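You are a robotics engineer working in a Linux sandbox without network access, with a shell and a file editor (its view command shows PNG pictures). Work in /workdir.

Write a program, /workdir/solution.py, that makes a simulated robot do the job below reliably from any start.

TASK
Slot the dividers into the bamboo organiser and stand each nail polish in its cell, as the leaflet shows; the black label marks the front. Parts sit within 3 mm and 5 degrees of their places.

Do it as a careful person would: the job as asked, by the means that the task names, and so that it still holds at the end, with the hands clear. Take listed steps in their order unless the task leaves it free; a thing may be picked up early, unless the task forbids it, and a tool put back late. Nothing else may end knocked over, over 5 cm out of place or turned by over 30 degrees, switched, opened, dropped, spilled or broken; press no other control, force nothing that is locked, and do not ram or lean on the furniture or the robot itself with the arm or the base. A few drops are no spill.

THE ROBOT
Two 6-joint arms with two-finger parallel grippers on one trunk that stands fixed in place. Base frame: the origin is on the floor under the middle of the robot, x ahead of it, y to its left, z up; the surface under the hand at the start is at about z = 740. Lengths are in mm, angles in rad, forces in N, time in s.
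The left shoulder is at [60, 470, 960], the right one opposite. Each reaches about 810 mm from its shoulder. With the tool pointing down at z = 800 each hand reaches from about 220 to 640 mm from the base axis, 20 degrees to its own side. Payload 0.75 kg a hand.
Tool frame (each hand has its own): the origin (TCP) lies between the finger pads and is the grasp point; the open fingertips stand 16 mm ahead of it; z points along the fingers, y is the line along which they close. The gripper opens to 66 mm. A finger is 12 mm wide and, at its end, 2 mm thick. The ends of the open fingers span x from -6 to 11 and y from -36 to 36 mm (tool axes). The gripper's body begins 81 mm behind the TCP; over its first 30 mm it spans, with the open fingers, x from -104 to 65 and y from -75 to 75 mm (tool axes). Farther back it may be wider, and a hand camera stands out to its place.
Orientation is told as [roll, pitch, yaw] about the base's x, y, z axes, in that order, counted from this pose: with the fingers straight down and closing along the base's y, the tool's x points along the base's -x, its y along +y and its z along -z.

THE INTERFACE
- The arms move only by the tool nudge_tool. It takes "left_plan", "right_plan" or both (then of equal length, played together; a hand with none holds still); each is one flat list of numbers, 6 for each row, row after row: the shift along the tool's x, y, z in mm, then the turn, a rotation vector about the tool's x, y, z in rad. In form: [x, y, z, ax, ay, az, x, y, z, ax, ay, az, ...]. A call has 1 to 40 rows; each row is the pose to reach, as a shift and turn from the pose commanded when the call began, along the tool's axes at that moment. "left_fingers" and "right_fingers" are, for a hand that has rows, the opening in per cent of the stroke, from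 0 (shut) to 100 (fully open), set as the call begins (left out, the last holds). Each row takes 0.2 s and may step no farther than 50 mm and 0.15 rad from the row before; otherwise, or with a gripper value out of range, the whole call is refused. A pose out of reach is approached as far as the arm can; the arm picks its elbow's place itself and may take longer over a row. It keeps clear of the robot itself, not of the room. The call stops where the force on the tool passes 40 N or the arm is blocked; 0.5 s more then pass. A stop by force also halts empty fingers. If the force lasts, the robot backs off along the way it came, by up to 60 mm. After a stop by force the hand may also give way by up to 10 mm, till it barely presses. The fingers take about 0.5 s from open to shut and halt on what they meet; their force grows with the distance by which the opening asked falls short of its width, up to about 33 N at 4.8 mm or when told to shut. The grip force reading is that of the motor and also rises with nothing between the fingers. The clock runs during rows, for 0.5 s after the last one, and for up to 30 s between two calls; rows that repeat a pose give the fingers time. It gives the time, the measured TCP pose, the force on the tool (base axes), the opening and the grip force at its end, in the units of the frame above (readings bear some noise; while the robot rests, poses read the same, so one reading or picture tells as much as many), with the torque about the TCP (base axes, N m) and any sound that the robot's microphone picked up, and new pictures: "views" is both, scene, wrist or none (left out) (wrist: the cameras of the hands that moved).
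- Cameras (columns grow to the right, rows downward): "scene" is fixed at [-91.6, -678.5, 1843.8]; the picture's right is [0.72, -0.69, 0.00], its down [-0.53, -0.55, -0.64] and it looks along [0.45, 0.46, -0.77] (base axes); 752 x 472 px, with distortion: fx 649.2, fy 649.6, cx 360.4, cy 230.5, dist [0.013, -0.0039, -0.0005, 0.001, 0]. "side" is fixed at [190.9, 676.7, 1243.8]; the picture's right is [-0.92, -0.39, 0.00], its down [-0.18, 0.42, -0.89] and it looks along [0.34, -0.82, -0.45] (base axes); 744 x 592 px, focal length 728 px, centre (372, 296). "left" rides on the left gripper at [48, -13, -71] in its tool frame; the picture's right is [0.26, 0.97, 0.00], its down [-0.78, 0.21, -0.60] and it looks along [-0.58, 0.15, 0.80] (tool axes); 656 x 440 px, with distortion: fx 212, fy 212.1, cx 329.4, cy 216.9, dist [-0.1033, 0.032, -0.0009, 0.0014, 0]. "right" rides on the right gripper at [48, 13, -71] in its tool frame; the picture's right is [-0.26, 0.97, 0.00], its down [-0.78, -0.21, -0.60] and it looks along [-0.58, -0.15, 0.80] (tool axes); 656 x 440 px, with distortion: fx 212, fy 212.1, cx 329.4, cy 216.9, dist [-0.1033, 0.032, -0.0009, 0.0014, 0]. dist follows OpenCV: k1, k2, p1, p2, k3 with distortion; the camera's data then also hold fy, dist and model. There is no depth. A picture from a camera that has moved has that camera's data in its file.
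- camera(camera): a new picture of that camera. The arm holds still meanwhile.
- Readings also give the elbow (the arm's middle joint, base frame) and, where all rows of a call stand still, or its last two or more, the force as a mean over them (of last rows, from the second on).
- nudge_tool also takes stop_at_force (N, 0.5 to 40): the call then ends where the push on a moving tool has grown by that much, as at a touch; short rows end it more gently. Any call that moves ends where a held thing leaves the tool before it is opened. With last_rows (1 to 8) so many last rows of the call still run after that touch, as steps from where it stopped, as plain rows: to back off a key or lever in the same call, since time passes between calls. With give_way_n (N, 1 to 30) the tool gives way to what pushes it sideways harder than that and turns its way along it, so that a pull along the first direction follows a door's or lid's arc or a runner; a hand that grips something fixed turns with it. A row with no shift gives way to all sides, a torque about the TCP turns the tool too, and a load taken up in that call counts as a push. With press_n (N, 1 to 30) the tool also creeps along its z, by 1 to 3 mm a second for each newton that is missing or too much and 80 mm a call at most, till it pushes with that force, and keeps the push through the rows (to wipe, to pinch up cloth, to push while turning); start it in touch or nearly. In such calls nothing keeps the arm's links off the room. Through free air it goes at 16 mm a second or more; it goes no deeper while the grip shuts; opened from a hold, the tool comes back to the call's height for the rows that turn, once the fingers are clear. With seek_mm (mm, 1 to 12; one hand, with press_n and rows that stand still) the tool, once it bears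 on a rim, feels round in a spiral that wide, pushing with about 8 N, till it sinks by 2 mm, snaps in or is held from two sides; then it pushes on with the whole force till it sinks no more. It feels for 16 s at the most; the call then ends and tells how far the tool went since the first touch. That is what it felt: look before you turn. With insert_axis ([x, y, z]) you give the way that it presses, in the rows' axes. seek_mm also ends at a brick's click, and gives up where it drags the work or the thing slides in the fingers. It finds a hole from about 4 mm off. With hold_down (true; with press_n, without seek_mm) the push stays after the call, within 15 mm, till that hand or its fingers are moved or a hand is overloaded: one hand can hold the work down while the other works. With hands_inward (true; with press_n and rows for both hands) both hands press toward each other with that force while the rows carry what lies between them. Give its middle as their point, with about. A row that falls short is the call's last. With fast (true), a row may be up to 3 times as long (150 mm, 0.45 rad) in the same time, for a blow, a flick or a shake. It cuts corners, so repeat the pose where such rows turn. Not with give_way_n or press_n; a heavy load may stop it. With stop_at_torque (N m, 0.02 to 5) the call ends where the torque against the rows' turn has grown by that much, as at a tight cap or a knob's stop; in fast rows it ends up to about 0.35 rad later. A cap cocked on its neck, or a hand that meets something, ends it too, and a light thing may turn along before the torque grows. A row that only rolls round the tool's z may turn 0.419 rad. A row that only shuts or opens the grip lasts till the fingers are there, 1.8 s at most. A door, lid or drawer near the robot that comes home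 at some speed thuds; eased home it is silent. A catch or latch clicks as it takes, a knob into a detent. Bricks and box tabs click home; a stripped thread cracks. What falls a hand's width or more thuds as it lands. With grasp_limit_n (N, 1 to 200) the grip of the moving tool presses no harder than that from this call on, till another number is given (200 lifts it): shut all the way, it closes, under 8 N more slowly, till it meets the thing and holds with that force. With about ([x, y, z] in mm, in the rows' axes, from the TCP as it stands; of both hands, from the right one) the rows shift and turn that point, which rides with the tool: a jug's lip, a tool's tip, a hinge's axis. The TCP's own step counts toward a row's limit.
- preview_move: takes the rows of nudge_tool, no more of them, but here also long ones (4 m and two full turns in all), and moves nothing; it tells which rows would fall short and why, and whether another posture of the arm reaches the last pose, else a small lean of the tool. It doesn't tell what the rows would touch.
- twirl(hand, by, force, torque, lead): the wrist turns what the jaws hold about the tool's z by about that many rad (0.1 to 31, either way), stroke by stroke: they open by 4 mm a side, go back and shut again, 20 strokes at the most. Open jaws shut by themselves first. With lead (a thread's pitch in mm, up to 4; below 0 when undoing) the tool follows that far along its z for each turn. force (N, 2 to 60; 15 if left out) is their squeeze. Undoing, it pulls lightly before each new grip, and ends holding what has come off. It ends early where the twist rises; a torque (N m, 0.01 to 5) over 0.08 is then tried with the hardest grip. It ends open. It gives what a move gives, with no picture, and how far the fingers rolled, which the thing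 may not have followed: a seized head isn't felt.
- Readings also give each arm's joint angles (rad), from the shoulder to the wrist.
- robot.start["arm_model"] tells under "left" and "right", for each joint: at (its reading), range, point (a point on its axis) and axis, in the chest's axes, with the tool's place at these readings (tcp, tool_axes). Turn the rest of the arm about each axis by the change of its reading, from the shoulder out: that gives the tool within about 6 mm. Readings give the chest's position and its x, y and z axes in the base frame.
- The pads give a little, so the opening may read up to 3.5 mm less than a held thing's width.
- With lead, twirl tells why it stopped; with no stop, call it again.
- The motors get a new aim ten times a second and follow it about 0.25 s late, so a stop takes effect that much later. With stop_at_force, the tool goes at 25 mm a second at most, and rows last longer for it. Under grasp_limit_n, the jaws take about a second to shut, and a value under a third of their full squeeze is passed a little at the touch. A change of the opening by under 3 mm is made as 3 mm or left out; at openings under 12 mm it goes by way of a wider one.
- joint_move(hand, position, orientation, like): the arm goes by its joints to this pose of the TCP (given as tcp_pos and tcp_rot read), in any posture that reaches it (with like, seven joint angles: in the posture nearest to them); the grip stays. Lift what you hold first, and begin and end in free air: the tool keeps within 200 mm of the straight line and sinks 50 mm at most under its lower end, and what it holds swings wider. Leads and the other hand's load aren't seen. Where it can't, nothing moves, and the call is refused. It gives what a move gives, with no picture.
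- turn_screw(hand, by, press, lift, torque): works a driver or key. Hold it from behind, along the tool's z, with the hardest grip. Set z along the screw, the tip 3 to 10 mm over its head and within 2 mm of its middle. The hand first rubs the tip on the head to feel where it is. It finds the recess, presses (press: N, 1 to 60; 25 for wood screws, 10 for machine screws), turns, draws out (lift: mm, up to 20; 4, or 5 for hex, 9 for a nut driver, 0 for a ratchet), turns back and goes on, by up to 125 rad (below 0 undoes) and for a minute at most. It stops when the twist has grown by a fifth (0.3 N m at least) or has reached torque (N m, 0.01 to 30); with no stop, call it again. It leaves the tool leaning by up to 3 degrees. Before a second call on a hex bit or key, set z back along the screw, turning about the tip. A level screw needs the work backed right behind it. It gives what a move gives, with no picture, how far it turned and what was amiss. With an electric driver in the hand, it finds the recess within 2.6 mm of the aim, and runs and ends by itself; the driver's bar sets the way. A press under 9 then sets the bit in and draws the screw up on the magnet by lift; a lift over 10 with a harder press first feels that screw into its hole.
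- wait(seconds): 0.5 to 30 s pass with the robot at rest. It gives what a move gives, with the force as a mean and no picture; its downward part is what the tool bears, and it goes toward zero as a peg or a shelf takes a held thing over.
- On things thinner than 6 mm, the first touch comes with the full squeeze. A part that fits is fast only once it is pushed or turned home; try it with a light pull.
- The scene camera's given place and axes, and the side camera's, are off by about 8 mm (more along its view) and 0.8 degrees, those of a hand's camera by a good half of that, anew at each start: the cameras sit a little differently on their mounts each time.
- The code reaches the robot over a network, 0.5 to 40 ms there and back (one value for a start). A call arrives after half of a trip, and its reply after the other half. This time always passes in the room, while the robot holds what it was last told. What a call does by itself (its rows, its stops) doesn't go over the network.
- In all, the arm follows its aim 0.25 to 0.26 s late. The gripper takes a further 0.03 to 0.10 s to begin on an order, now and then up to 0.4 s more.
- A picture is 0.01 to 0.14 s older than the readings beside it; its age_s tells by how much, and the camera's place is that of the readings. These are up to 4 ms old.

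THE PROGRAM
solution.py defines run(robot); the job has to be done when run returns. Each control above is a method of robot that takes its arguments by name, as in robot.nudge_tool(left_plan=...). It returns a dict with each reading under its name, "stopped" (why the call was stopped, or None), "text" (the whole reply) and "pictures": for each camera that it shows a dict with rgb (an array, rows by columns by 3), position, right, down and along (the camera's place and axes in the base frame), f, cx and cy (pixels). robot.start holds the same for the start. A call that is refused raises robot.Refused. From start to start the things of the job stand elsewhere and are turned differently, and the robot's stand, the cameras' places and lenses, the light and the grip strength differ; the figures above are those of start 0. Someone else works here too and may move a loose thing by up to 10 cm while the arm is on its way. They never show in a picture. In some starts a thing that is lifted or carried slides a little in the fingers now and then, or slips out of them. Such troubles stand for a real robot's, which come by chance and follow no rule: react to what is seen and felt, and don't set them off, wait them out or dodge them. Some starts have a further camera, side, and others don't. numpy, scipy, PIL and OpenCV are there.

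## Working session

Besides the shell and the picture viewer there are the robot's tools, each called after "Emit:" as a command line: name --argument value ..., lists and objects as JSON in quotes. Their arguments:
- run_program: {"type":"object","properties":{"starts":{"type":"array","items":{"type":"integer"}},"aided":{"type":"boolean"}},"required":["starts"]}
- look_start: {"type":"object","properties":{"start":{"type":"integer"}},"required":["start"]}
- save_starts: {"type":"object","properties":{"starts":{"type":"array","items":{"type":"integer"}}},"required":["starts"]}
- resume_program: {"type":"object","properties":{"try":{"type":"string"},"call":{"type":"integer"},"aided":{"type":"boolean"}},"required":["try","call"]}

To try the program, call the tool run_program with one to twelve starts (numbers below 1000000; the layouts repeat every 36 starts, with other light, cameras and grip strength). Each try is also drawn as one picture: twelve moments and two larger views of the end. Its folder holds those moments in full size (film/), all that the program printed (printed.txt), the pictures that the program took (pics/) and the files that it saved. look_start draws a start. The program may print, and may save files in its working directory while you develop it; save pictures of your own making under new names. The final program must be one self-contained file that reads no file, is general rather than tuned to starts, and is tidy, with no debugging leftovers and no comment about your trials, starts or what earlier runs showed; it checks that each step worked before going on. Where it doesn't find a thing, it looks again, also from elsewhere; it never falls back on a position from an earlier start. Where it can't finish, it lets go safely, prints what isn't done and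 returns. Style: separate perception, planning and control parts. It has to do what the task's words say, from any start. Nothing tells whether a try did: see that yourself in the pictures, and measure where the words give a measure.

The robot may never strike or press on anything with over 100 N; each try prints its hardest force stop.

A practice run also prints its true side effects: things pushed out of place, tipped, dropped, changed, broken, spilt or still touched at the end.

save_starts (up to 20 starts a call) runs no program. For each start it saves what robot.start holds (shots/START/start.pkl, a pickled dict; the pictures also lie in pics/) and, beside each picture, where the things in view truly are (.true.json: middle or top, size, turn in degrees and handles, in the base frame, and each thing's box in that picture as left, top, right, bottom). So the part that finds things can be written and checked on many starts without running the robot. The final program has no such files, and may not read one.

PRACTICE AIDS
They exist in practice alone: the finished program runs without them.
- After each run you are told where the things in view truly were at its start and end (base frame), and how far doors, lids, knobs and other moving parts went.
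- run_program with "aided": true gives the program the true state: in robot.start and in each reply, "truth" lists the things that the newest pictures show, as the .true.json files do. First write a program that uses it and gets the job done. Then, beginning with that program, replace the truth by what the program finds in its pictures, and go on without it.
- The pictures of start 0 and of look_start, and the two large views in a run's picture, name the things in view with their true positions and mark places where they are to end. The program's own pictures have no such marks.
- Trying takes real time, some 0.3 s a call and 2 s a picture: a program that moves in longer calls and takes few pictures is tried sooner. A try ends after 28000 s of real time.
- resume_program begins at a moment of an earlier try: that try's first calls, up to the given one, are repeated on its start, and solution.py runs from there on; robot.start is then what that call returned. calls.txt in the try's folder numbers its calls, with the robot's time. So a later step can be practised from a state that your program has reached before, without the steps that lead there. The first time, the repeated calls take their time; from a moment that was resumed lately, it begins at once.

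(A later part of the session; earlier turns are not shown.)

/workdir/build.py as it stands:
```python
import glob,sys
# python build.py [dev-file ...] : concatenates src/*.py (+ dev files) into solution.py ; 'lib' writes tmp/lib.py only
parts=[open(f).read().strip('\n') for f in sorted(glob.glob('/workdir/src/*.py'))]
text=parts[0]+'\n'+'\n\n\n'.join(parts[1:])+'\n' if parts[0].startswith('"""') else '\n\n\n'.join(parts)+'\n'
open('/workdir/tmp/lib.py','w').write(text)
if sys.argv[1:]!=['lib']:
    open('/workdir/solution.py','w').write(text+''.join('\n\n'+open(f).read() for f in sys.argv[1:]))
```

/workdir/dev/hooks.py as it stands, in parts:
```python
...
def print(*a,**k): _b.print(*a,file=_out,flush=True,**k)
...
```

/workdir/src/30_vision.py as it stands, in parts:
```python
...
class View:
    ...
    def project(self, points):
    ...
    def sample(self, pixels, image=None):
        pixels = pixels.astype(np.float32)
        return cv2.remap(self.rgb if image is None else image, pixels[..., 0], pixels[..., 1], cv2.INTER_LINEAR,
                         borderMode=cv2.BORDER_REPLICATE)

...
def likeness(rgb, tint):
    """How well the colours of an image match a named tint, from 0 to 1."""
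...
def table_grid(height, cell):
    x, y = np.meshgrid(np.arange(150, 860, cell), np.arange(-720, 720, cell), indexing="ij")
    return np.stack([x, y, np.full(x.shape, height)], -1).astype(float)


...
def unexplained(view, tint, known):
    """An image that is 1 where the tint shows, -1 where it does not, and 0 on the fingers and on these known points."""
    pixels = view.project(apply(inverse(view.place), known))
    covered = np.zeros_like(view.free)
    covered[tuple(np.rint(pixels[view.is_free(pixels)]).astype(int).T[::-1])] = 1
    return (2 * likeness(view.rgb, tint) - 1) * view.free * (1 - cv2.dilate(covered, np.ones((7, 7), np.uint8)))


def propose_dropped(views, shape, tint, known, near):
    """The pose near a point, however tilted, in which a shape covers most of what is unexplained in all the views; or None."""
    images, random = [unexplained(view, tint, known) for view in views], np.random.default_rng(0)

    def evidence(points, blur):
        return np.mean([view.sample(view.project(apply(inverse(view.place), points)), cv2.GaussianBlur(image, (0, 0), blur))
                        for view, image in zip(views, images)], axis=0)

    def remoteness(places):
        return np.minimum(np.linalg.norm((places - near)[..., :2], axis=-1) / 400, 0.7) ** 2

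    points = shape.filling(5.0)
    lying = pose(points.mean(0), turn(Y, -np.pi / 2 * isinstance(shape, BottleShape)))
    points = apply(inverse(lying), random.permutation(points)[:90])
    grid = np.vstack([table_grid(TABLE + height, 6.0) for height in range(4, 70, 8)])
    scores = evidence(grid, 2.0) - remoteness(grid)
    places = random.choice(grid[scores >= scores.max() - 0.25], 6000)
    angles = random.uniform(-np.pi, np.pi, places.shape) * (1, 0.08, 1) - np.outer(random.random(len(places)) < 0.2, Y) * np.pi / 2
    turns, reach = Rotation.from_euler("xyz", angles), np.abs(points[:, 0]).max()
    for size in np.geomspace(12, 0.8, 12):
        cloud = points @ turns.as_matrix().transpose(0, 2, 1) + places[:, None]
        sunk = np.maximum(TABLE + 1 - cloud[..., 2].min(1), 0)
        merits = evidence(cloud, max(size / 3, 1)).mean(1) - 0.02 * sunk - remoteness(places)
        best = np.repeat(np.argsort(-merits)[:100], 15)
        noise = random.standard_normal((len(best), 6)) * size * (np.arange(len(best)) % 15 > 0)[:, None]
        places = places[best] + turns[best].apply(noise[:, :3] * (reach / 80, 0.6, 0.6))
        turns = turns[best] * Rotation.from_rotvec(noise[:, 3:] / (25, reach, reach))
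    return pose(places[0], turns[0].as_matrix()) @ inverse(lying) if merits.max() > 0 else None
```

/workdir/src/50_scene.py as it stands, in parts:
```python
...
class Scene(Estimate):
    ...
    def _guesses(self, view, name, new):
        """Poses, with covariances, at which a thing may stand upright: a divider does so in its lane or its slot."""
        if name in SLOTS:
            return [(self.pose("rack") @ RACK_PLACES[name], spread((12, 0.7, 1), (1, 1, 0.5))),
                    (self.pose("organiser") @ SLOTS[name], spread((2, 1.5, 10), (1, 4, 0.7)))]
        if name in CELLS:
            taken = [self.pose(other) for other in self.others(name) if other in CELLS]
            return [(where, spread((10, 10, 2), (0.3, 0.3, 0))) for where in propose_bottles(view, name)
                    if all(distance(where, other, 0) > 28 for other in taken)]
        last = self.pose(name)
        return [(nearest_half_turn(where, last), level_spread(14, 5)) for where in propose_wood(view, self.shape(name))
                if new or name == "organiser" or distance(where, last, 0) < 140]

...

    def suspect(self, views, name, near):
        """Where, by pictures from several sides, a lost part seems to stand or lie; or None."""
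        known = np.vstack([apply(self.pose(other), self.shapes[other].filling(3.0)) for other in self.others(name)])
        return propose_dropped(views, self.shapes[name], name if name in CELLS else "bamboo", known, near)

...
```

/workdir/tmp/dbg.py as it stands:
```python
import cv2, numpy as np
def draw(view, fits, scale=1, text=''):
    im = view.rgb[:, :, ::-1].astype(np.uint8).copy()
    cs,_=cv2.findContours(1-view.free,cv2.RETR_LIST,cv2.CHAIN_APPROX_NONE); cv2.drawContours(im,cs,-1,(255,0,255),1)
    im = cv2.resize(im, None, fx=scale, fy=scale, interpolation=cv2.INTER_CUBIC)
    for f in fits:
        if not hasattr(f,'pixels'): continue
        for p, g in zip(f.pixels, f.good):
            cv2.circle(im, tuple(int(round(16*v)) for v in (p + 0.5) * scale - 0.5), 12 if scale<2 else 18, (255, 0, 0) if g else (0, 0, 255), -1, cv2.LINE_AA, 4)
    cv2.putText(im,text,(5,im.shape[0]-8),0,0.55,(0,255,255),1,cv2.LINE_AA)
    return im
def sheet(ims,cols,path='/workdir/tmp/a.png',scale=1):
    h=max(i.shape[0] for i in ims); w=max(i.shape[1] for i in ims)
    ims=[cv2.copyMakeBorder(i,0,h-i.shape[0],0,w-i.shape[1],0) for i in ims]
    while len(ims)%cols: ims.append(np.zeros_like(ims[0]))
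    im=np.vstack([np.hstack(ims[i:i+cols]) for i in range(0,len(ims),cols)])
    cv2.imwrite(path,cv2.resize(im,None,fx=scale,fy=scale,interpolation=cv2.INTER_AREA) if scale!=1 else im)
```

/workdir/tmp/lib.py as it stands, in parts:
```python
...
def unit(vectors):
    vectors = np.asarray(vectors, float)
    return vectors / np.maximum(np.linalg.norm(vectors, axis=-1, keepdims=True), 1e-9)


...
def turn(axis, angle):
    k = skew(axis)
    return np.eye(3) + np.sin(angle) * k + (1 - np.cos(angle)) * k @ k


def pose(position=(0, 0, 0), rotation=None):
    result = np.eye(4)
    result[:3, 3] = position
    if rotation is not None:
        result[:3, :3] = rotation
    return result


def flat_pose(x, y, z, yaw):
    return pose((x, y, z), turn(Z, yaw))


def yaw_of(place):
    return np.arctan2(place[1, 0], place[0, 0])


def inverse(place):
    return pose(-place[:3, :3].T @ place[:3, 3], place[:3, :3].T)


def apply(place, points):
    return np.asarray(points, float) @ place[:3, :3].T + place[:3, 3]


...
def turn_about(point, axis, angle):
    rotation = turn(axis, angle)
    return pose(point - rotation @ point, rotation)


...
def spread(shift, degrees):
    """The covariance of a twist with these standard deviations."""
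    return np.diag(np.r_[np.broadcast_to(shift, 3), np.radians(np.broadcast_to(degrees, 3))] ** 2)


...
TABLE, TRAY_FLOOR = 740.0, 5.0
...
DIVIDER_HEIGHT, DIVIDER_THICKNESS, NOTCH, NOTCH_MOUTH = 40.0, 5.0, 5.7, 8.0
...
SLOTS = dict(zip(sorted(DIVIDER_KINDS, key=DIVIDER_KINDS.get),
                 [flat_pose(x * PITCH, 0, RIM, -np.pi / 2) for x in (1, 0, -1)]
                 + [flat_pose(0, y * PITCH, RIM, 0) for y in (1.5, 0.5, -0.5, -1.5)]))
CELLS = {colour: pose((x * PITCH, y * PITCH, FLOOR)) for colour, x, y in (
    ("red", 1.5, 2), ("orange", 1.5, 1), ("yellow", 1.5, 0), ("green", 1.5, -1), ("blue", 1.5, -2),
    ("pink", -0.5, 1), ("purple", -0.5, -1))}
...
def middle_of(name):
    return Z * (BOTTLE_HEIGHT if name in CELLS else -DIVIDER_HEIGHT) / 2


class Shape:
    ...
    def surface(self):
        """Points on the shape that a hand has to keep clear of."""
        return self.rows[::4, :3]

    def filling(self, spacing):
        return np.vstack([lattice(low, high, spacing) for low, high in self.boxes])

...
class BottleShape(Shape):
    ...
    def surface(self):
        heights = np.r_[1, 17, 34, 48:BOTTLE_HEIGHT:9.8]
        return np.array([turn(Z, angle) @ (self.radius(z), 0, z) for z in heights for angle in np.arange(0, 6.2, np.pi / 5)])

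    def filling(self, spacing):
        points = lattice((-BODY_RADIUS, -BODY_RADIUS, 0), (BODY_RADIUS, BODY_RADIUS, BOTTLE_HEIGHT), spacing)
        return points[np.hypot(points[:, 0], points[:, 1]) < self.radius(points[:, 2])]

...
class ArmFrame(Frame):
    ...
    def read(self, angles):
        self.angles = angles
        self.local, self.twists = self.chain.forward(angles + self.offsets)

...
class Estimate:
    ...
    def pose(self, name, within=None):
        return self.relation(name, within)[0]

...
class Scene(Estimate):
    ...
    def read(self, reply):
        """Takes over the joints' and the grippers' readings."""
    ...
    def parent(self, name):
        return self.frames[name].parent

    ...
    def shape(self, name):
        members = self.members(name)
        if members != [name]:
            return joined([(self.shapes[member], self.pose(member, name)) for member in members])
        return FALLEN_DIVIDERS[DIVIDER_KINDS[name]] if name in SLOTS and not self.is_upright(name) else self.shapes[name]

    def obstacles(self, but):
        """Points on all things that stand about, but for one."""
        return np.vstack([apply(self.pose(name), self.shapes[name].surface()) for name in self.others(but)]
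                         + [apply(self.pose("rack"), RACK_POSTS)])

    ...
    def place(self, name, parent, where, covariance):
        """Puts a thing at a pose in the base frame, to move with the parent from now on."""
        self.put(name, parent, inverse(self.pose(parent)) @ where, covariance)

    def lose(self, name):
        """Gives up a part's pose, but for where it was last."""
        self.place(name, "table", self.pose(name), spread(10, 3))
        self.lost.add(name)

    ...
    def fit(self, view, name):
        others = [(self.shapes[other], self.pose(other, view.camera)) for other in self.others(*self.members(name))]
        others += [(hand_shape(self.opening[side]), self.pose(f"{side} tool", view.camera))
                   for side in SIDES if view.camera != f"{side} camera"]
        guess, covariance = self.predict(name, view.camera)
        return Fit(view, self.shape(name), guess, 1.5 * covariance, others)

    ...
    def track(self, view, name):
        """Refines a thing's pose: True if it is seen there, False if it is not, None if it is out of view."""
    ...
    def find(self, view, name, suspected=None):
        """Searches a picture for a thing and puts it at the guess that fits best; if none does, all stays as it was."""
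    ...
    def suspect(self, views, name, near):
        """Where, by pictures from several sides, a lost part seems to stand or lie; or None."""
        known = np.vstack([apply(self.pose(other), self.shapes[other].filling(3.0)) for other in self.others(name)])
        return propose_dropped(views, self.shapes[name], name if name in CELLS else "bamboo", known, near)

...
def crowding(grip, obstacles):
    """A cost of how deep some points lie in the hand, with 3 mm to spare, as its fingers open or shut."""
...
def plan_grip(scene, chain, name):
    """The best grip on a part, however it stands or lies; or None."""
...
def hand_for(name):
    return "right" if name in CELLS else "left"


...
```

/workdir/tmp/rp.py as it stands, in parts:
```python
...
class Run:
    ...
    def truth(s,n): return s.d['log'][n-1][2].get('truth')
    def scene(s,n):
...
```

```bash
cd /workdir && sed -n 20,75p runs/024_start51/dbg.txt; cat tmp/mont.py tmp/rp.py tmp/t26.py
```

```text
      grip divider 2 [610. 249. 784.] z-axis [ 0. -0.  1.] x-axis [ 1. -0. -0.] open 19 width 5 crowd 5 held [  3.   0. -15.] tilt 10
   [30] left : rack 0.92/1407 s1.1 div2 0.98/205 s0.4 
   [32] left : rack 0.89/1121 s1.2 div2 0.90/209 s0.8 
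[36] t=67 hover divider 2
[38] INJECTED DROP
[41] TROUBLE long divider 2 slipped out of the fingers
[42] t=83 seek divider 2
   [44] left : orgr 0.87/252 s1.5 rack 0.80/390 s1.1 div2 0.18/113 s1.7 div2 0.08/50 s0.9 
   [46] left : orgr 0.96/218 s0.9 rack 0.84/269 s0.3 div2 0.05/40 s0.3 div2 0.00/0 s-1.0 
   [48] left : orgr 0.97/329 s0.9 rack 0.85/245 s0.4 div2 0.14/93 s0.6 div2 0.00/0 s-1.0 
      suspect [307. 333. 779.] z-axis [-0.    0.02  1.  ] x-axis [-0.94 -0.35  0.  ]
   [50] left : orgr 0.86/237 s0.8 rack 0.80/495 s0.6 div2 0.24/93 s0.7 div2 0.13/45 s0.9 div2 0.44/260 s1.5 div2 0.67/178 s2.5 
   [52] left : orgr 0.97/170 s0.5 rack 0.87/286 s0.4 div2 0.41/147 s3.7 div2 0.07/54 s0.1 div2 0.00/0 s-1.0 div2 0.40/134 s2.9 div2 0.12/202 s3.6 
   [54] left : orgr 0.95/316 s0.9 rack 0.87/314 s0.4 div2 0.15/97 s0.9 div2 0.00/0 s-1.0 div2 0.28/246 s1.7 div2 0.71/181 s4.5 
      suspect [308. 339. 778.] z-axis [-0.04  0.12  0.99] x-axis [-0.94 -0.33  0.  ]
   [56] left : orgr 0.00/0 s-1.0 rack 0.91/789 s0.6 div2 0.11/35 s0.5 div2 0.03/150 s0.4 div2 0.00/0 s-1.0 div2 0.46/56 s2.2 div2 0.25/40 s2.1 
   [58] left : orgr 0.98/63 s0.8 rack 0.94/862 s0.9 div2 0.06/194 s1.0 div2 0.00/0 s-1.0 div2 0.00/0 s-1.0 div2 0.00/0 s-1.0 
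   [60] left : orgr 0.96/361 s0.6 rack 0.81/550 s0.6 div2 0.13/107 s0.8 div2 0.06/249 s0.8 div2 0.52/125 s4.9 div2 0.37/86 s2.3 
   [62] left : orgr 0.96/449 s0.5 rack 0.81/439 s0.7 div2 0.11/89 s0.1 div2 0.13/259 s2.1 div2 0.33/196 s2.9 div2 0.63/118 s2.8 | div2 true-est [  7.3  -2.6 -11.9] tilt 90
   [64] left : orgr 0.00/0 s-1.0 rack 0.93/398 s0.5 div2 0.41/75 s1.8 div2 0.12/102 s1.4 div2 0.00/0 s-1.0 div2 0.51/67 s2.5 div2 0.53/76 s2.2 
      suspect [321. 321. 780.] z-axis [ 0.19 -0.4   0.9 ] x-axis [ 0.93  0.35 -0.04]
   [66] left : orgr 0.87/267 s0.7 rack 0.81/512 s0.9 div2 0.27/101 s2.1 div2 0.26/62 s3.0 div2 0.70/176 s3.3 div2 0.77/176 s2.4 
   [68] left : orgr 0.98/182 s0.5 rack 0.85/300 s0.5 div2 0.45/163 s1.3 div2 0.09/58 s0.2 div2 0.00/0 s-1.0 div2 0.65/197 s2.4 div2 0.65/192 s3.4 | div2 true-est [  5.8  -1.1 -33.3] tilt 90
   [70] left : orgr 0.95/335 s0.6 rack 0.87/319 s0.3 div2 0.27/189 s3.8 div2 0.16/98 s0.7 div2 0.00/0 s-1.0 div2 0.69/183 s1.7 div2 0.79/175 s2.7 
      suspect [309. 334. 773.] z-axis [-0.19  0.49  0.85] x-axis [-0.93 -0.36  0.  ]
[70] TROUBLE long divider 2 is not to be found
[70] t=134 seek divider 2
   [72] left : orgr 0.86/256 s0.4 rack 0.81/523 s0.4 div2 0.16/101 s2.1 div2 0.12/57 s2.7 
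   [74] left : orgr 0.97/182 s0.4 rack 0.84/300 s0.1 div2 0.10/59 s0.3 div2 0.00/0 s-1.0 
   [76] left : orgr 0.95/332 s0.4 rack 0.86/320 s0.1 div2 0.17/98 s0.9 div2 0.00/0 s-1.0 
      suspect [270. 323. 779.] z-axis [-0.03  0.08  1.  ] x-axis [-0.94 -0.34 -0.  ]
   [78] left : orgr 0.88/173 s0.5 rack 0.79/388 s0.4 div2 0.29/95 s1.4 div2 0.00/0 s-1.0 div2 0.40/253 s2.3 div2 0.64/179 s2.5 
   [80] left : orgr 0.78/59 s0.2 rack 0.89/176 s0.4 div2 0.16/165 s0.8 div2 0.10/49 s0.5 div2 0.50/22 s1.8 div2 0.28/127 s2.6 div2 0.13/164 s2.4 
   [82] left : orgr 0.90/192 s0.6 rack 0.84/222 s0.3 div2 0.11/83 s0.5 div2 0.00/0 s-1.0 div2 0.27/246 s2.4 div2 0.40/129 s2.0 
      suspect [308. 341. 778.] z-axis [-0.07  0.21  0.98] x-axis [-0.94 -0.35  0.  ]
   [84] left : orgr 0.00/0 s-1.0 rack 0.93/790 s0.6 div2 0.03/149 s0.4 div2 0.00/0 s-1.0 div2 0.47/58 s2.4 div2 0.33/40 s2.2 
   [86] left : orgr 0.94/70 s0.3 rack 0.93/867 s0.4 div2 0.09/194 s1.0 div2 0.00/0 s-1.0 div2 0.00/0 s-1.0 div2 0.00/0 s-1.0 
   [88] left : orgr 0.97/363 s0.6 rack 0.83/544 s0.5 div2 0.13/106 s0.8 div2 0.09/250 s1.0 div2 0.42/149 s4.2 div2 0.35/93 s2.2 
   [90] left : orgr 0.97/437 s0.4 rack 0.83/432 s0.5 div2 0.13/89 s0.1 div2 0.14/249 s2.0 div2 0.40/200 s3.1 div2 0.56/133 s2.2 
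   [92] left : orgr 0.00/0 s-1.0 rack 0.92/389 s0.4 div2 0.11/104 s1.4 div2 0.00/0 s-1.0 div2 0.42/108 s1.6 div2 0.62/76 s1.6 
      suspect [320. 322. 779.] z-axis [ 0.16 -0.36  0.92] x-axis [ 0.94  0.35 -0.02]
   [94] left : orgr 0.89/261 s0.5 rack 0.83/514 s0.4 div2 0.48/132 s2.8 div2 0.22/101 s2.0 div2 0.19/62 s2.1 div2 0.69/180 s3.0 div2 0.81/171 s2.4 
   [96] left : orgr 0.98/184 s0.4 rack 0.82/294 s0.3 div2 0.29/160 s1.8 div2 0.07/57 s0.1 div2 0.00/0 s-1.0 div2 0.35/201 s2.5 div2 0.35/195 s3.4 
   [98] left : orgr 0.97/332 s0.4 rack 0.83/321 s0.2 div2 0.18/99 s0.8 div2 0.00/0 s-1.0 div2 0.62/185 s1.7 div2 0.72/180 s2.7 
      suspect [276. 327. 780.] z-axis [-0.05  0.14  0.99] x-axis [0.94 0.34 0.  ]
[98] TROUBLE long divider 2 is not to be found
[98] t=183 seek divider 2
   [100] left : orgr 0.87/261 s0.3 rack 0.82/509 s0.1 div2 0.19/100 s2.1 div2 0.19/62 s3.0 
   [102] left : orgr 0.96/181 s0.4 rack 0.80/303 s0.3 div2 0.09/57 s0.3 div2 0.00/0 s-1.0 
   [104] left : orgr 0.97/333 s0.4 rack 0.87/321 s0.2 div2 0.17/98 s0.8 div2 0.00/0 s-1.0 
      suspect [308. 336. 779.] z-axis [-0.03  0.08  1.  ] x-axis [-0.94 -0.35 -0.  ]
   [106] left : orgr 0.83/242 s0.2 rack 0.80/503 s0.4 div2 0.28/97 s1.6 div2 0.08/50 s1.3 div2 0.46/259 s2.1 div2 0.76/178 s2.9 
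   [108] left : orgr 0.97/172 s0.5 rack 0.85/284 s0.4 div2 0.19/144 s3.4 div2 0.11/54 s0.5 div2 0.00/0 s-1.0 div2 0.32/193 s2.3 div2 0.43/121 s1.7 
   [110] left : orgr 0.97/320 s0.6 rack 0.86/315 s0.3 div2 0.12/94 s0.7 div2 0.00/0 s-1.0 div2 0.56/210 s4.0 div2 0.46/130 s2.4 
      suspect [284. 329. 779.] z-axis [-0.03  0.09  1.  ] x-axis [-0.95 -0.33  0.  ]
   [112] left : orgr 0.00/0 s-1.0 rack 0.91/789 s0.7 div2 0.03/149 s0.4 div2 0.00/0 s-1.0 div2 0.00/0 s-1.0 div2 0.00/0 s-1.0 
import sys, cv2, numpy as np, os
# usage: mont.py cols scale files...
cols=int(sys.argv[1]); sc=float(sys.argv[2]); fs=sys.argv[3:]
ims=[]
for f in fs:
    im=cv2.imread(f); im=cv2.resize(im,None,fx=sc,fy=sc,interpolation=cv2.INTER_CUBIC if sc>1 else cv2.INTER_AREA)
    cv2.putText(im,os.path.basename(f)[:-4],(5,18),0,0.6,(0,0,255),2); ims.append(im)
h=max(i.shape[0] for i in ims); w=max(i.shape[1] for i in ims)
ims=[cv2.copyMakeBorder(i,0,h-i.shape[0],0,w-i.shape[1],0) for i in ims]
while len(ims)%cols: ims.append(np.zeros_like(ims[0]))
cv2.imwrite('/workdir/tmp/a.png',np.vstack([np.hstack(ims[i:i+cols]) for i in range(0,len(ims),cols)]))
# replay helper: restores the scene at a look of a run
import sys, pickle, json, glob, copy
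sys.path.insert(0,'/workdir/tmp')
from lib import *
import lib
from dbg import *
np.set_printoptions(precision=2,suppress=True,linewidth=200)
class Run:
    def __init__(s,name):
        s.dir=sorted(glob.glob('/workdir/runs/%s*'%name))[0]; s.d=pickle.load(open(s.dir+'/log.pkl','rb'))
        s.looks={l[0]:l for l in s.d['looks']}; s.order=[l[0] for l in s.d['looks']]
        s.files=sorted((f for f in glob.glob(s.dir+'/pics/*.png') if not f.split('/')[-1].startswith('000')),key=lambda f:int(f.split('/')[-1].split('_')[0]))
    def pic(s,f):
        p=json.load(open(f[:-4]+'.json')); p['rgb']=cv2.imread(f)[:,:,::-1].copy(); return p
    def start(s):
        st=dict(s.d['start']); st['pictures']={f.split('_')[-1][:-4]:s.pic(f) for f in sorted(glob.glob(s.dir+'/pics/000_*.png'))}; return st
    def picture(s,n): return s.pic(s.files[s.order.index(n)])
    def truth(s,n): return s.d['log'][n-1][2].get('truth')
    def scene(s,n):
        sc=Scene(s.start()); _,cam,frames,cov,angles,opening,shapes=s.looks[n][:7]
        sc.frames={}
        for k,(v,t) in frames.items():
            f=object.__new__(getattr(lib,t)); f.__dict__.update(v)
            if t=='ArmFrame': f.chain=sc.chains[k.split()[0]]
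            sc.frames[k]=f
        sc.covariance=cov.astype(float); sc.angles=dict(angles); sc.opening=dict(opening)
        sc.shapes={k:(ORGANISER if k=='organiser' else BottleShape(k) if k in CELLS else DIVIDERS[DIVIDER_KINDS[k]]) for k in shapes}
        sc.lost=set(s.looks[n][7]) if len(s.looks[n])>7 else set()
        return sc,sc.view(s.picture(n),cam)
from rp import *
import time
r=Run('023_start66'); name=sys.argv[1]; ns=[int(a) for a in sys.argv[2:]]
views=[]
for n in ns:
    sc,v=r.scene(n); sc.lose(name); sc.track(v,'organiser'); sc.track(v,'rack'); views.append(v)
t=time.time(); w=sc.suspect(views,name); print(time.time()-t); print(w)
print([t for t in r.truth(ns[0]) if 'divider' in t['name'] and t['tilt']>5])
print(sc.find(v,name,w)); p=sc.pose(name); print(p,apply(p,middle_of(name)),sc.parent(name))
f=sc.fit(v,name); print(f.share,f.in_view)
g=plan_grip(sc,sc.chains['left'],name); print(g,crowding(g,sc.obstacles(name)),inverse(p)@g.tool)
ims=[]
for vv in views:
    im=draw(vv,[f] if vv is v else [],1.0)
    for q in vv.project(apply(inverse(vv.place)@w,sc.shapes[name].surface())): cv2.circle(im,tuple(int(c) for c in q),1,(0,255,0),-1)
    ims.append(im)
sheet(ims,2)
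```

View /workdir/runs/024_start51/d206.jpg

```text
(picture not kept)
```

```bash
cd /workdir && cat tmp/dbg.py && cat > tmp/t26.py <<'EOF'
from rp import *
import time
r=Run(sys.argv[1]); name=sys.argv[2]; ns=[int(a) for a in sys.argv[3:]]
views=[]
for n in ns:
    sc,v=r.scene(n); near=apply(sc.pose(name),middle_of(name)); sc.lose(name); sc.track(v,'organiser'); sc.track(v,'rack'); views.append(v)
t=time.time(); w=sc.suspect(views,name,near); print(time.time()-t); print(w,apply(w,middle_of(name)))
print([(t['name'],t['centre'],t['tilt'],t['yaw']) for t in r.truth(ns[0]) if t['tilt']>5])
ims=[]
for n,vv in zip(ns,views):
    sc,v=r.scene(n); sc.lose(name); sc.track(v,'organiser'); sc.track(v,'rack')
    ok=sc.find(v,name,w); p=sc.pose(name); f=sc.fit(v,name); print(n,ok,apply(p,middle_of(name)),p[:3,2],sc.parent(name),f.share,f.in_view)
    im=draw(vv,[f] if ok else [],1.0)
    for q in vv.project(apply(inverse(vv.place)@w,sc.shapes[name].surface())): cv2.circle(im,tuple(int(c) for c in q),1,(0,255,0),-1)
    ims.append(im)
ims.append(cv2.cvtColor((likeness(vv.rgb,name if name in CELLS else 'bamboo')*255).astype(np.uint8),cv2.COLOR_GRAY2BGR))
sheet(ims,2)
if ok:
    g=plan_grip(sc,sc.chains[hand_for(name)],name); print(g,crowding(g,sc.obstacles(name)),inverse(p)@g.tool)
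EOF
python build.py lib && cd tmp && python t26.py 024_start51 "divider 2" 50 52 54
```

```text
import cv2, numpy as np
def draw(view, fits, scale=1, text=''):
    im = view.rgb[:, :, ::-1].astype(np.uint8).copy()
    cs,_=cv2.findContours(1-view.free,cv2.RETR_LIST,cv2.CHAIN_APPROX_NONE); cv2.drawContours(im,cs,-1,(255,0,255),1)
    im = cv2.resize(im, None, fx=scale, fy=scale, interpolation=cv2.INTER_CUBIC)
    for f in fits:
        if not hasattr(f,'pixels'): continue
        for p, g in zip(f.pixels, f.good):
            cv2.circle(im, tuple(int(round(16*v)) for v in (p + 0.5) * scale - 0.5), 12 if scale<2 else 18, (255, 0, 0) if g else (0, 0, 255), -1, cv2.LINE_AA, 4)
    cv2.putText(im,text,(5,im.shape[0]-8),0,0.55,(0,255,255),1,cv2.LINE_AA)
    return im
def sheet(ims,cols,path='/workdir/tmp/a.png',scale=1):
    h=max(i.shape[0] for i in ims); w=max(i.shape[1] for i in ims)
    ims=[cv2.copyMakeBorder(i,0,h-i.shape[0],0,w-i.shape[1],0) for i in ims]
    while len(ims)%cols: ims.append(np.zeros_like(ims[0]))
    im=np.vstack([np.hstack(ims[i:i+cols]) for i in range(0,len(ims),cols)])
    cv2.imwrite(path,cv2.resize(im,None,fx=scale,fy=scale,interpolation=cv2.INTER_AREA) if scale!=1 else im)
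0.4229564666748047
[[ -0.94   0.34  -0.06 307.66]
 [ -0.34  -0.93   0.15 339.45]
 [ -0.     0.16   0.99 778.16]
 [  0.     0.     0.     1.  ]] [308.77 336.44 758.42]
[('long divider', [319.0, 326.0, 742.0], 90, 22.0)]
50 True [311.15 344.59 769.35] [-0.14  0.17 -0.97] table 0.7159090909090909 176
52 False [307.03 342.23 768.93] [-0.1   0.2  -0.97] table 0.44155844155844154 154
54 False [306.94 342.2  768.81] [-0.1   0.2  -0.97] table 0.6632124352331606 193
```

View /workdir/tmp/a.png

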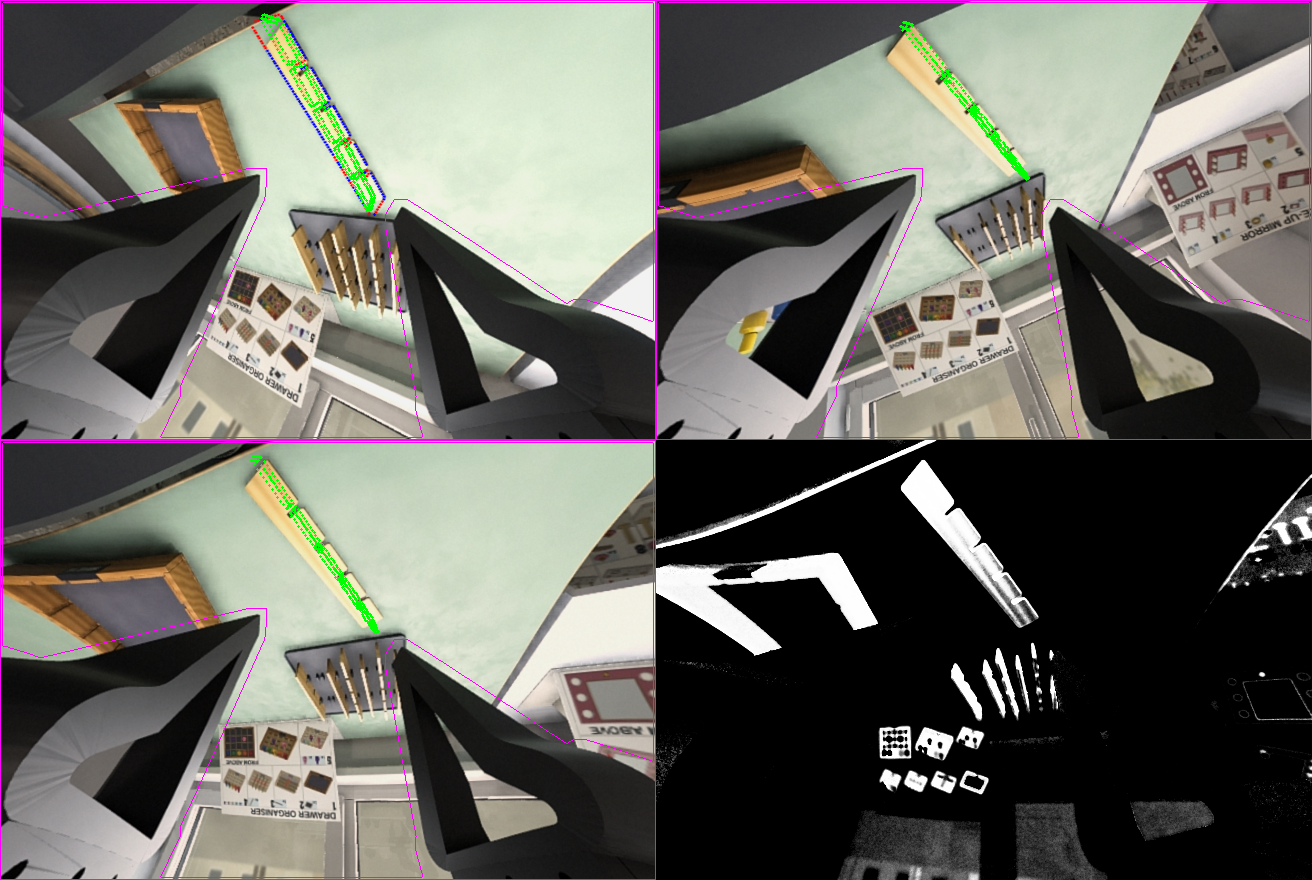

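```bash
cd /workdir && python - <<'EOF'
import re
p='src/30_vision.py'; s=open(p).read()
i=s.index('def propose_dropped')
s=s[:i]+'''def propose_dropped(views, shape, tint, known, near):
    """The pose near a point, however tilted, in which a shape covers most of what is unexplained in all the views; or None."""
    images, random = [unexplained(view, tint, known) for view in views], np.random.default_rng(0)

    def evidence(points, blur):
        return np.array([view.sample(view.project(apply(inverse(view.place), points)), cv2.GaussianBlur(image, (0, 0), blur))
                         for view, image in zip(views, images)])

    def remoteness(places):
        return np.minimum(np.linalg.norm((places - near)[..., :2], axis=-1) / 400, 0.7) ** 2

    points = shape.filling(5.0)
    lying = pose(points.mean(0), turn(Y, -np.pi / 2 * isinstance(shape, BottleShape)))
    points = apply(inverse(lying), random.permutation(points)[:90])
    extent = np.ptp(points, axis=0) + 5
    grid = np.vstack([table_grid(TABLE + height, 6.0) for height in range(4, 70, 8)])
    scores = evidence(grid, 2.0).mean(0) - remoteness(grid)
    places = random.choice(grid[scores >= scores.max() - 0.25], 6000)
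    angles = random.uniform(-np.pi, np.pi, places.shape) * (1, 0.08, 1) - np.outer(random.random(len(places)) < 0.2, Y) * np.pi / 2
    turns = Rotation.from_euler("xyz", angles)
    for size in np.geomspace(12, 0.8, 12):
        cloud = points @ turns.as_matrix().transpose(0, 2, 1) + places[:, None]
        areas = [np.abs(turns.inv().apply(unit(view.place[:3, 3] - places))) @ (extent.min() / extent) for view in views]
        sunk = np.maximum(TABLE + 1 - cloud[..., 2].min(1), 0)
        merits = (evidence(cloud, max(size / 3, 1)).mean(2) * np.minimum(areas, 1)).mean(0) - 0.02 * sunk - remoteness(places)
        best = np.repeat(np.argsort(-merits)[:100], 15)
        noise = random.standard_normal((len(best), 6)) * size * (np.arange(len(best)) % 15 > 0)[:, None]
        places = places[best] + turns[best].apply(noise[:, :3] * (extent[0] / 160, 0.6, 0.6))
        turns = turns[best] * Rotation.from_rotvec(noise[:, 3:] / (25, extent[0] / 2, extent[0] / 2))
    return pose(places[0], turns[0].as_matrix()) @ inverse(lying) if merits.max() > 0 else None
'''
open(p,'w').write(s)
EOF
python build.py lib && cd tmp && python t26.py 024_start51 "divider 2" 56 58 60 62 64;python t26.py 024_start51 "divider 2" 44 46 48; python t26.py 024_start51 "divider 2" 50 52 54; grep -n "TROUBLE" ../runs/023_start66/dbg.txt | head -5; sed -n 1,200p ../runs/024_start47/dbg.txt | grep -v "^   \[" 
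```

```text
0.6428897380828857
[[  0.92  -0.05  -0.39 308.  ]
 [  0.39   0.1    0.91 346.77]
 [ -0.01  -0.99   0.11 746.38]
 [  0.     0.     0.     1.  ]] [315.8  328.49 744.17]
[('long divider', [319.0, 326.0, 742.0], 90, 22.0)]
56 True [316.66 328.13 747.36] [-0.38  0.91 -0.16] table 1.0 41
58 False [315.12 335.78 761.63] [-0.16  0.61 -0.77] table 0.0 0
60 True [315.34 327.45 745.72] [-0.38  0.92  0.01] table 0.9888888888888889 90
62 True [317.08 329.11 741.59] [-0.38  0.92  0.12] table 0.9797297297297297 148
64 True [316.59 328.45 742.28] [-0.37  0.91  0.18] table 0.9886363636363636 88
Grip(tool=array([[ -0.92,  -0.37,  -0.07, 320.71],
       [ -0.38,   0.91,   0.16, 327.85],
       [  0.01,   0.18,  -0.98, 754.17],
       [  0.  ,   0.  ,   0.  ,   1.  ]]), opening=56.0, width=40.0) 0.0 [[ -1.    0.   -0.    3.5]
 [  0.    0.    1.  -12.1]
 [ -0.    1.    0.  -20. ]
 [  0.    0.    0.    1. ]]
0.4096684455871582
[[  0.92   0.03  -0.39 306.13]
 [  0.4   -0.04   0.92 348.46]
 [  0.02  -1.    -0.05 745.23]
 [  0.     0.     0.     1.  ]] [314.03 330.11 746.18]
[('long divider', [319.0, 326.0, 742.0], 90, 22.0)]
44 True [317.33 328.51 740.9 ] [-0.38  0.92  0.12] table 1.0 176
46 True [317.66 330.29 740.14] [-0.38  0.92  0.04] table 0.9080459770114943 174
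48 True [317.22 329.07 740.45] [-0.38  0.92  0.13] table 0.9940828402366864 169
Grip(tool=array([[ -0.92,  -0.38,  -0.05, 321.  ],
       [ -0.38,   0.92,   0.12, 328.91],
       [ -0.01,   0.13,  -0.99, 752.46],
       [  0.  ,   0.  ,   0.  ,   1.  ]]), opening=56.0, width=40.0) 0.0 [[ -1.   -0.    0.    3.5]
 [ -0.    0.    1.  -12.1]
 [  0.    1.    0.  -20. ]
 [  0.    0.    0.    1. ]]
0.42809629440307617
[[ -0.92   0.     0.39 320.32]
 [ -0.39  -0.01  -0.92 309.86]
 [  0.    -1.     0.01 741.83]
 [  0.     0.     0.     1.  ]] [312.56 328.29 741.67]
[('long divider', [319.0, 326.0, 742.0], 90, 22.0)]
50 True [317.56 327.31 740.61] [-0.38  0.92  0.09] table 0.9101796407185628 167
52 True [318.15 329.31 739.53] [-0.38  0.92  0.05] table 0.9832402234636871 179
54 True [317.53 327.79 740.01] [-0.38  0.92  0.13] table 0.9822485207100592 169
Grip(tool=array([[ -0.92,  -0.38,  -0.05, 321.31],
       [ -0.38,   0.92,   0.12, 327.7 ],
       [ -0.  ,   0.13,  -0.99, 752.02],
       [  0.  ,   0.  ,   0.  ,   1.  ]]), opening=56.0, width=40.0) 0.0 [[  1.   -0.   -0.   -3.5]
 [  0.   -0.   -1.   12.1]
 [ -0.    1.    0.  -20. ]
 [  0.    0.    0.    1. ]]
46:[56] TROUBLE a long divider slipped out of the fingers
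51:[63] TROUBLE a long divider is lost
56:[67] TROUBLE a long divider is lost
61:[71] TROUBLE a long divider is lost
66:[75] TROUBLE a long divider is lost
[2] t=2 survey
[2] t=2 search
[14] t=19 slide
[28] t=45 take red
      grip red [ 588. -290.  745.] z-axis [-0.  0.  1.] x-axis [1. 0. 0.] open 44 width 18 crowd 0 held [ 0.  0. 69.] tilt 20
[35] t=60 put_bottle red
[37] INJECTED DROP
[40] TROUBLE the red bottle slipped out of the fingers
[41] t=74 seek red
[45] t=84 take red
      grip red [ 350. -292.  742.] z-axis [-0. -0.  1.] x-axis [1. 0. 0.] open 44 width 18 crowd 0 held [ 0.  0. 69.] tilt 20
[52] t=98 put_bottle red
      error red 0.9 [-0.6 -0.7  0.1]
[64] t=116 take orange
      grip orange [ 524. -214.  744.] z-axis [ 0.   -0.01  1.  ] x-axis [ 1.  0. -0.] open 44 width 18 crowd 0 held [ 0.  0. 69.] tilt 20
[71] t=128 put_bottle orange
[73] INJECTED DROP
[76] TROUBLE the orange bottle slipped out of the fingers
[77] t=142 seek orange
      suspect [ 393. -353.  755.] z-axis [ 0.96 -0.28  0.01] x-axis [-0.23 -0.76  0.61]
[87] t=159 take orange
      grip orange [ 394. -353.  757.] z-axis [ 0.97 -0.26  0.  ] x-axis [-0.21 -0.77  0.61] open 44 width 18 crowd 0 held [ 3. -3. 67.] tilt 50
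[94] t=173 put_bottle orange
      error orange 1.5 [-1.3  0.6  0.3]
[110] t=198 take yellow
      grip yellow [ 460. -288.  746.] z-axis [-0. -0.  1.] x-axis [1. 0. 0.] open 44 width 18 crowd 0 held [ 0.  0. 69.] tilt 20
[117] t=211 put_bottle yellow
[117] TROUBLE the right hand cannot reach [308. -87. 890.]
[118] t=213 put_bottle yellow
      error yellow 1.0 [-1.  -0.2  0. ]
[130] t=230 inspect ['red', 'orange', 'yellow']
      error red 0.9 [-0.7 -0.6  0.1]
      error orange 1.1 [-0.4  1.   0.4]
      error yellow 0.8 [-0.3  0.8  0.1]
[136] t=243 withdraw
calls 137 looks 46 real 207 cpu 22
```

View /workdir/tmp/a.png

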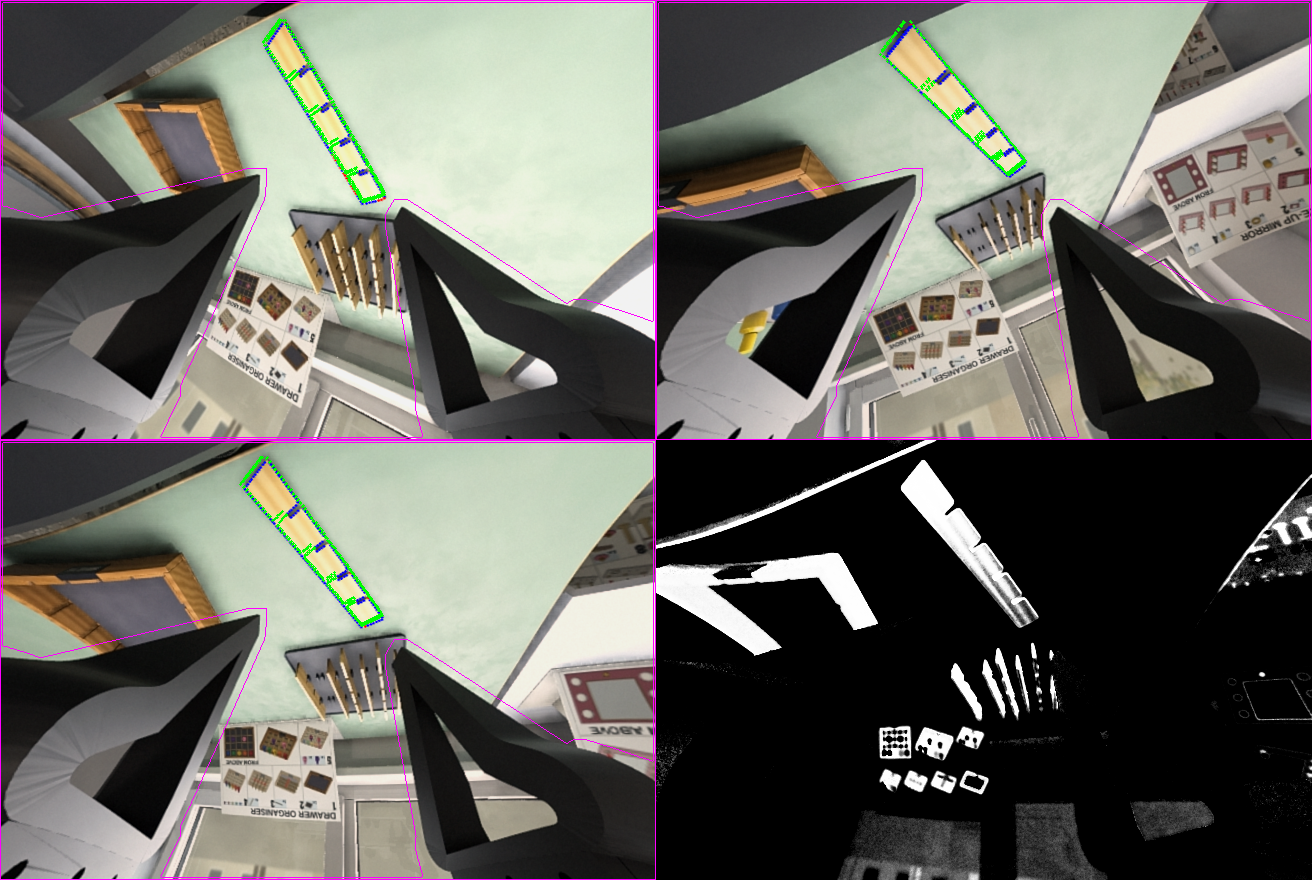

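```bash
cd /workdir && python - <<'EOF'
p='src/50_scene.py'; s=open(p).read()
old=s[s.index("        if name in SLOTS:\n            return [(where @ turn_about(middle_of"):s.index("    def suspect(")]
new='''        middle, covariance = apply(where, middle_of(name)), spread((5, 3, 3), (9, 1.5, 1.5))
        if name in CELLS:
            upright = pose(middle - middle_of(name)), spread((5, 5, 3), (0.3, 0.3, 0))
            return [upright] * int(where[2, 2] > 0.9) + [(where, spread(4, (7, 7, 0)))]
        if abs(where[2, 1]) > 0.94 and middle[2] < TABLE + 9:
            level = flat_pose(*middle[:2], TABLE + DIVIDER_THICKNESS / 2, yaw_of(where))
            where, covariance = level @ pose(rotation=turn(X, np.pi / 2)) @ pose(-middle_of(name)), spread((5, 1, 4), (0.7, 1.5, 0.5))
        return [(where @ turn_about(middle_of(name), X, angle), covariance) for angle in (0, np.pi)]

'''
s=s.replace(old,new); open(p,'w').write(s)
EOF
python build.py lib && cd tmp && python t26.py 024_start51 "divider 2" 50 52 54; sed -n 44,62p ../runs/023_start66/dbg.txt | cut -c1-150;  python t26.py 024_start47 orange 79 81 83
```

```text
0.4939613342285156
[[ -0.92   0.     0.39 320.32]
 [ -0.39  -0.01  -0.92 309.86]
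 [  0.    -1.     0.01 741.83]
 [  0.     0.     0.     1.  ]] [312.56 328.29 741.67]
[('long divider', [319.0, 326.0, 742.0], 90, 22.0)]
50 True [317.7  327.11 741.55] [-0.38  0.92  0.01] table 0.7738095238095238 168
52 True [317.03 329.46 741.86] [-0.38  0.92  0.  ] table 0.8888888888888888 126
54 True [317.55 327.87 741.42] [-0.38  0.92  0.01] table 0.8529411764705882 170
Grip(tool=array([[ -0.92,  -0.38,  -0.  , 320.8 ],
       [ -0.38,   0.92,   0.01, 329.15],
       [ -0.  ,   0.01,  -1.  , 753.52],
       [  0.  ,   0.  ,   0.  ,   1.  ]]), opening=56.0, width=40.0) 0.0 [[  1.    0.   -0.   -3.5]
 [  0.   -0.   -1.   12.1]
 [  0.    1.    0.  -20. ]
 [  0.    0.    0.    1. ]]
   [52] left : rack 0.87/1165 s1.0 
[55] t=106 put_divider divider 4
[56] TROUBLE a long divider slipped out of the fingers
[56] t=109 recover
[59] t=113 find_divider divider 4
   [61] left : div4 0.48/112 s0.9 
   [63] left : div4 0.02/269 s2.1 
[63] TROUBLE a long divider is lost
[63] t=120 recover
[63] t=120 find_divider divider 4
   [65] left : div4 0.46/113 s0.6 
   [67] left : div4 0.02/267 s2.5 
[67] TROUBLE a long divider is lost
[67] t=132 recover
[67] t=132 find_divider divider 4
   [69] left : div4 0.48/114 s0.6 
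   [71] left : div4 0.03/273 s2.7 
[71] TROUBLE a long divider is lost
[71] t=144 recover
0.4323539733886719
[[  -0.2    -0.21    0.96  391.57]
 [  -0.74   -0.61   -0.28 -352.94]
 [   0.64   -0.77   -0.03  757.36]
 [   0.      0.      0.      1.  ]] [ 428.94 -364.    756.06]
[('nail polish bottle', [436.0, -362.0, 758.0], 91, -104.0)]
79 True [ 431.59 -363.29  756.09] [ 0.97 -0.26 -0.01] table 0.9038461538461539 52
81 True [ 432.35 -362.04  755.94] [ 0.97 -0.25 -0.03] table 0.8113207547169812 53
83 True [ 431.11 -362.49  756.87] [ 0.96 -0.27 -0.  ] table 0.9423076923076923 52
Grip(tool=array([[  -0.74,    0.27,   -0.62,  458.49],
       [   0.21,    0.96,    0.17, -370.19],
       [   0.64,    0.  ,   -0.77,  761.06],
       [   0.  ,    0.  ,    0.  ,    1.  ]]), opening=44.0, width=18.0) 0.0 [[ 0.41 -0.77 -0.49  2.69]
 [-0.49 -0.64  0.59 -3.23]
 [-0.77 -0.   -0.64 67.44]
 [ 0.    0.    0.    1.  ]]
```

```bash
cd /workdir/tmp && python t26.py 023_start66 "divider 4" 61 63 65
```

```text
0.5176184177398682
[[ -0.2   -0.95   0.22 335.11]
 [ -0.98   0.21   0.01  -6.42]
 [ -0.05  -0.21  -0.98 812.17]
 [  0.     0.     0.     1.  ]] [330.69  -6.57 831.67]
[('long divider', [563.0, 372.0, 767.0], 60, -5.0), ('short divider', [565.0, 392.0, 765.0], 6, -5.0)]
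61 False [559.26 356.72 829.11] [0.01 0.   1.  ] table 0.5145631067961165 206
63 True [330.26  -5.73 831.53] [ 0.33 -0.05 -0.94] organiser 0.9123711340206185 194
65 False [319.99  -9.46 766.23] [0. 0. 1.] table 0.0 0
```

View /workdir/tmp/a.png

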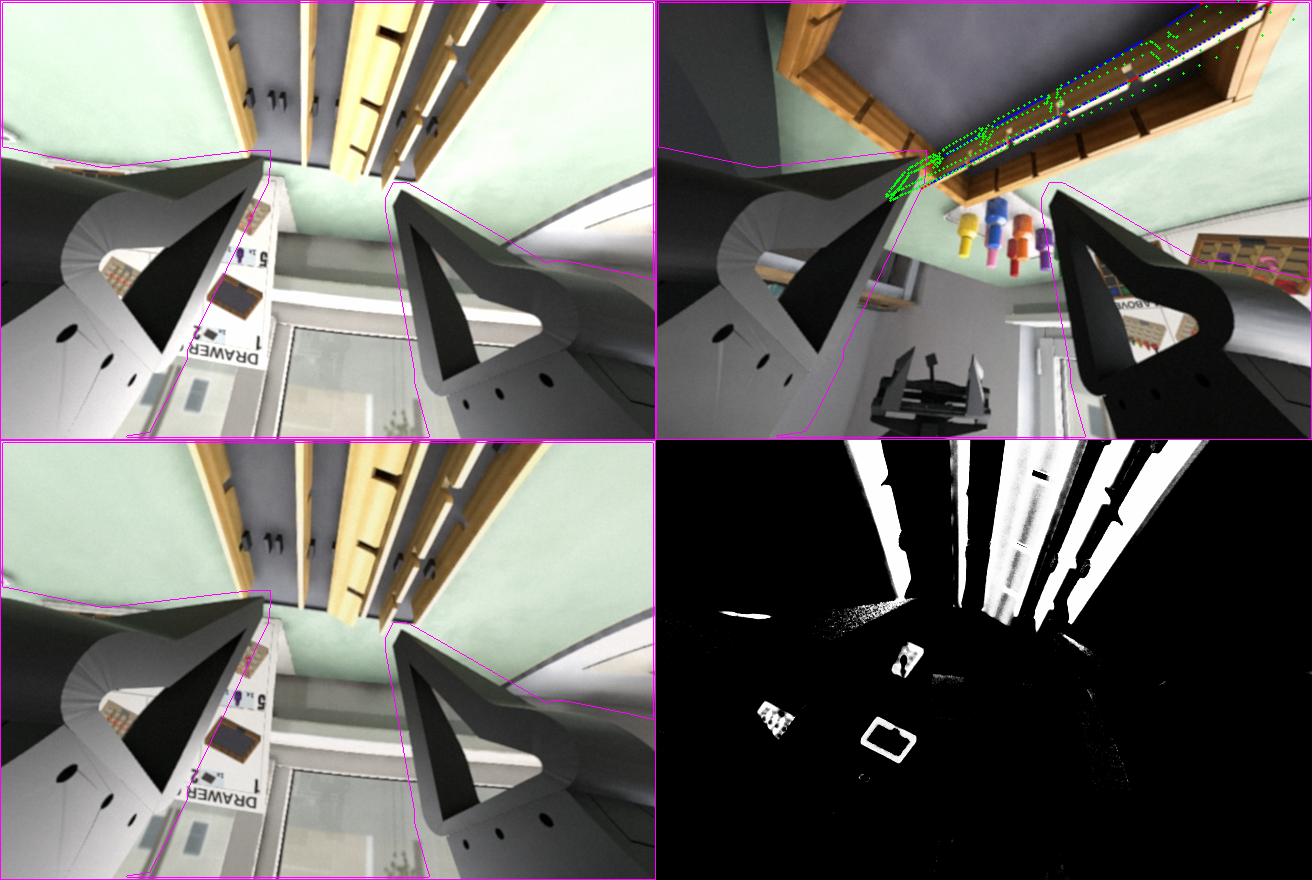

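```bash
cd /workdir/tmp && sed -i 's/^t=time.time(); w=/near=apply(r.scene(ns[0])[0].pose(name),middle_of(name))\nt=time.time(); w=/' t26.py && python t26.py 023_start66 "divider 4" 61 65; cd .. && cat > dev/opts.json <<'EOF'
{"only":["divider 2","divider 4","divider 6"],"seek":9,"drop":{"divider 2":[["base",330,300,810,20,10,25]],"divider 4":[["rack",0,10,100,0,10,20]],"divider 6":[["organiser",0,0,110,-50,10,10]]}}
EOF
python build.py dev/hooks.py
```

```text
0.34351539611816406
[[ -1.    -0.     0.08 534.81]
 [  0.08  -0.26   0.96 393.05]
 [  0.02   0.96   0.26 757.21]
 [  0.     0.     0.     1.  ]] [533.12 373.83 751.95]
[('long divider', [563.0, 372.0, 767.0], 60, -5.0), ('short divider', [565.0, 392.0, 765.0], 6, -5.0)]
61 True [521.93 376.92 748.66] [0.09 0.91 0.41] rack 0.7901234567901234 81
65 True [520.69 376.94 753.65] [0.07 0.92 0.38] rack 0.6705882352941176 85
Grip(tool=array([[ -1.  ,   0.09,  -0.02, 545.8 ],
       [  0.09,   0.86,  -0.5 , 378.98],
       [ -0.03,  -0.5 ,  -0.87, 774.2 ],
       [  0.  ,   0.  ,   0.  ,   1.  ]]), opening=np.float64(57.02689574140452), width=5.0) 39.13826302316856 [[  1.    -0.    -0.   -25.5 ]
 [  0.    -0.79  -0.61  16.62]
 [ -0.     0.61  -0.79  -8.59]
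 [  0.     0.     0.     1.  ]]
```

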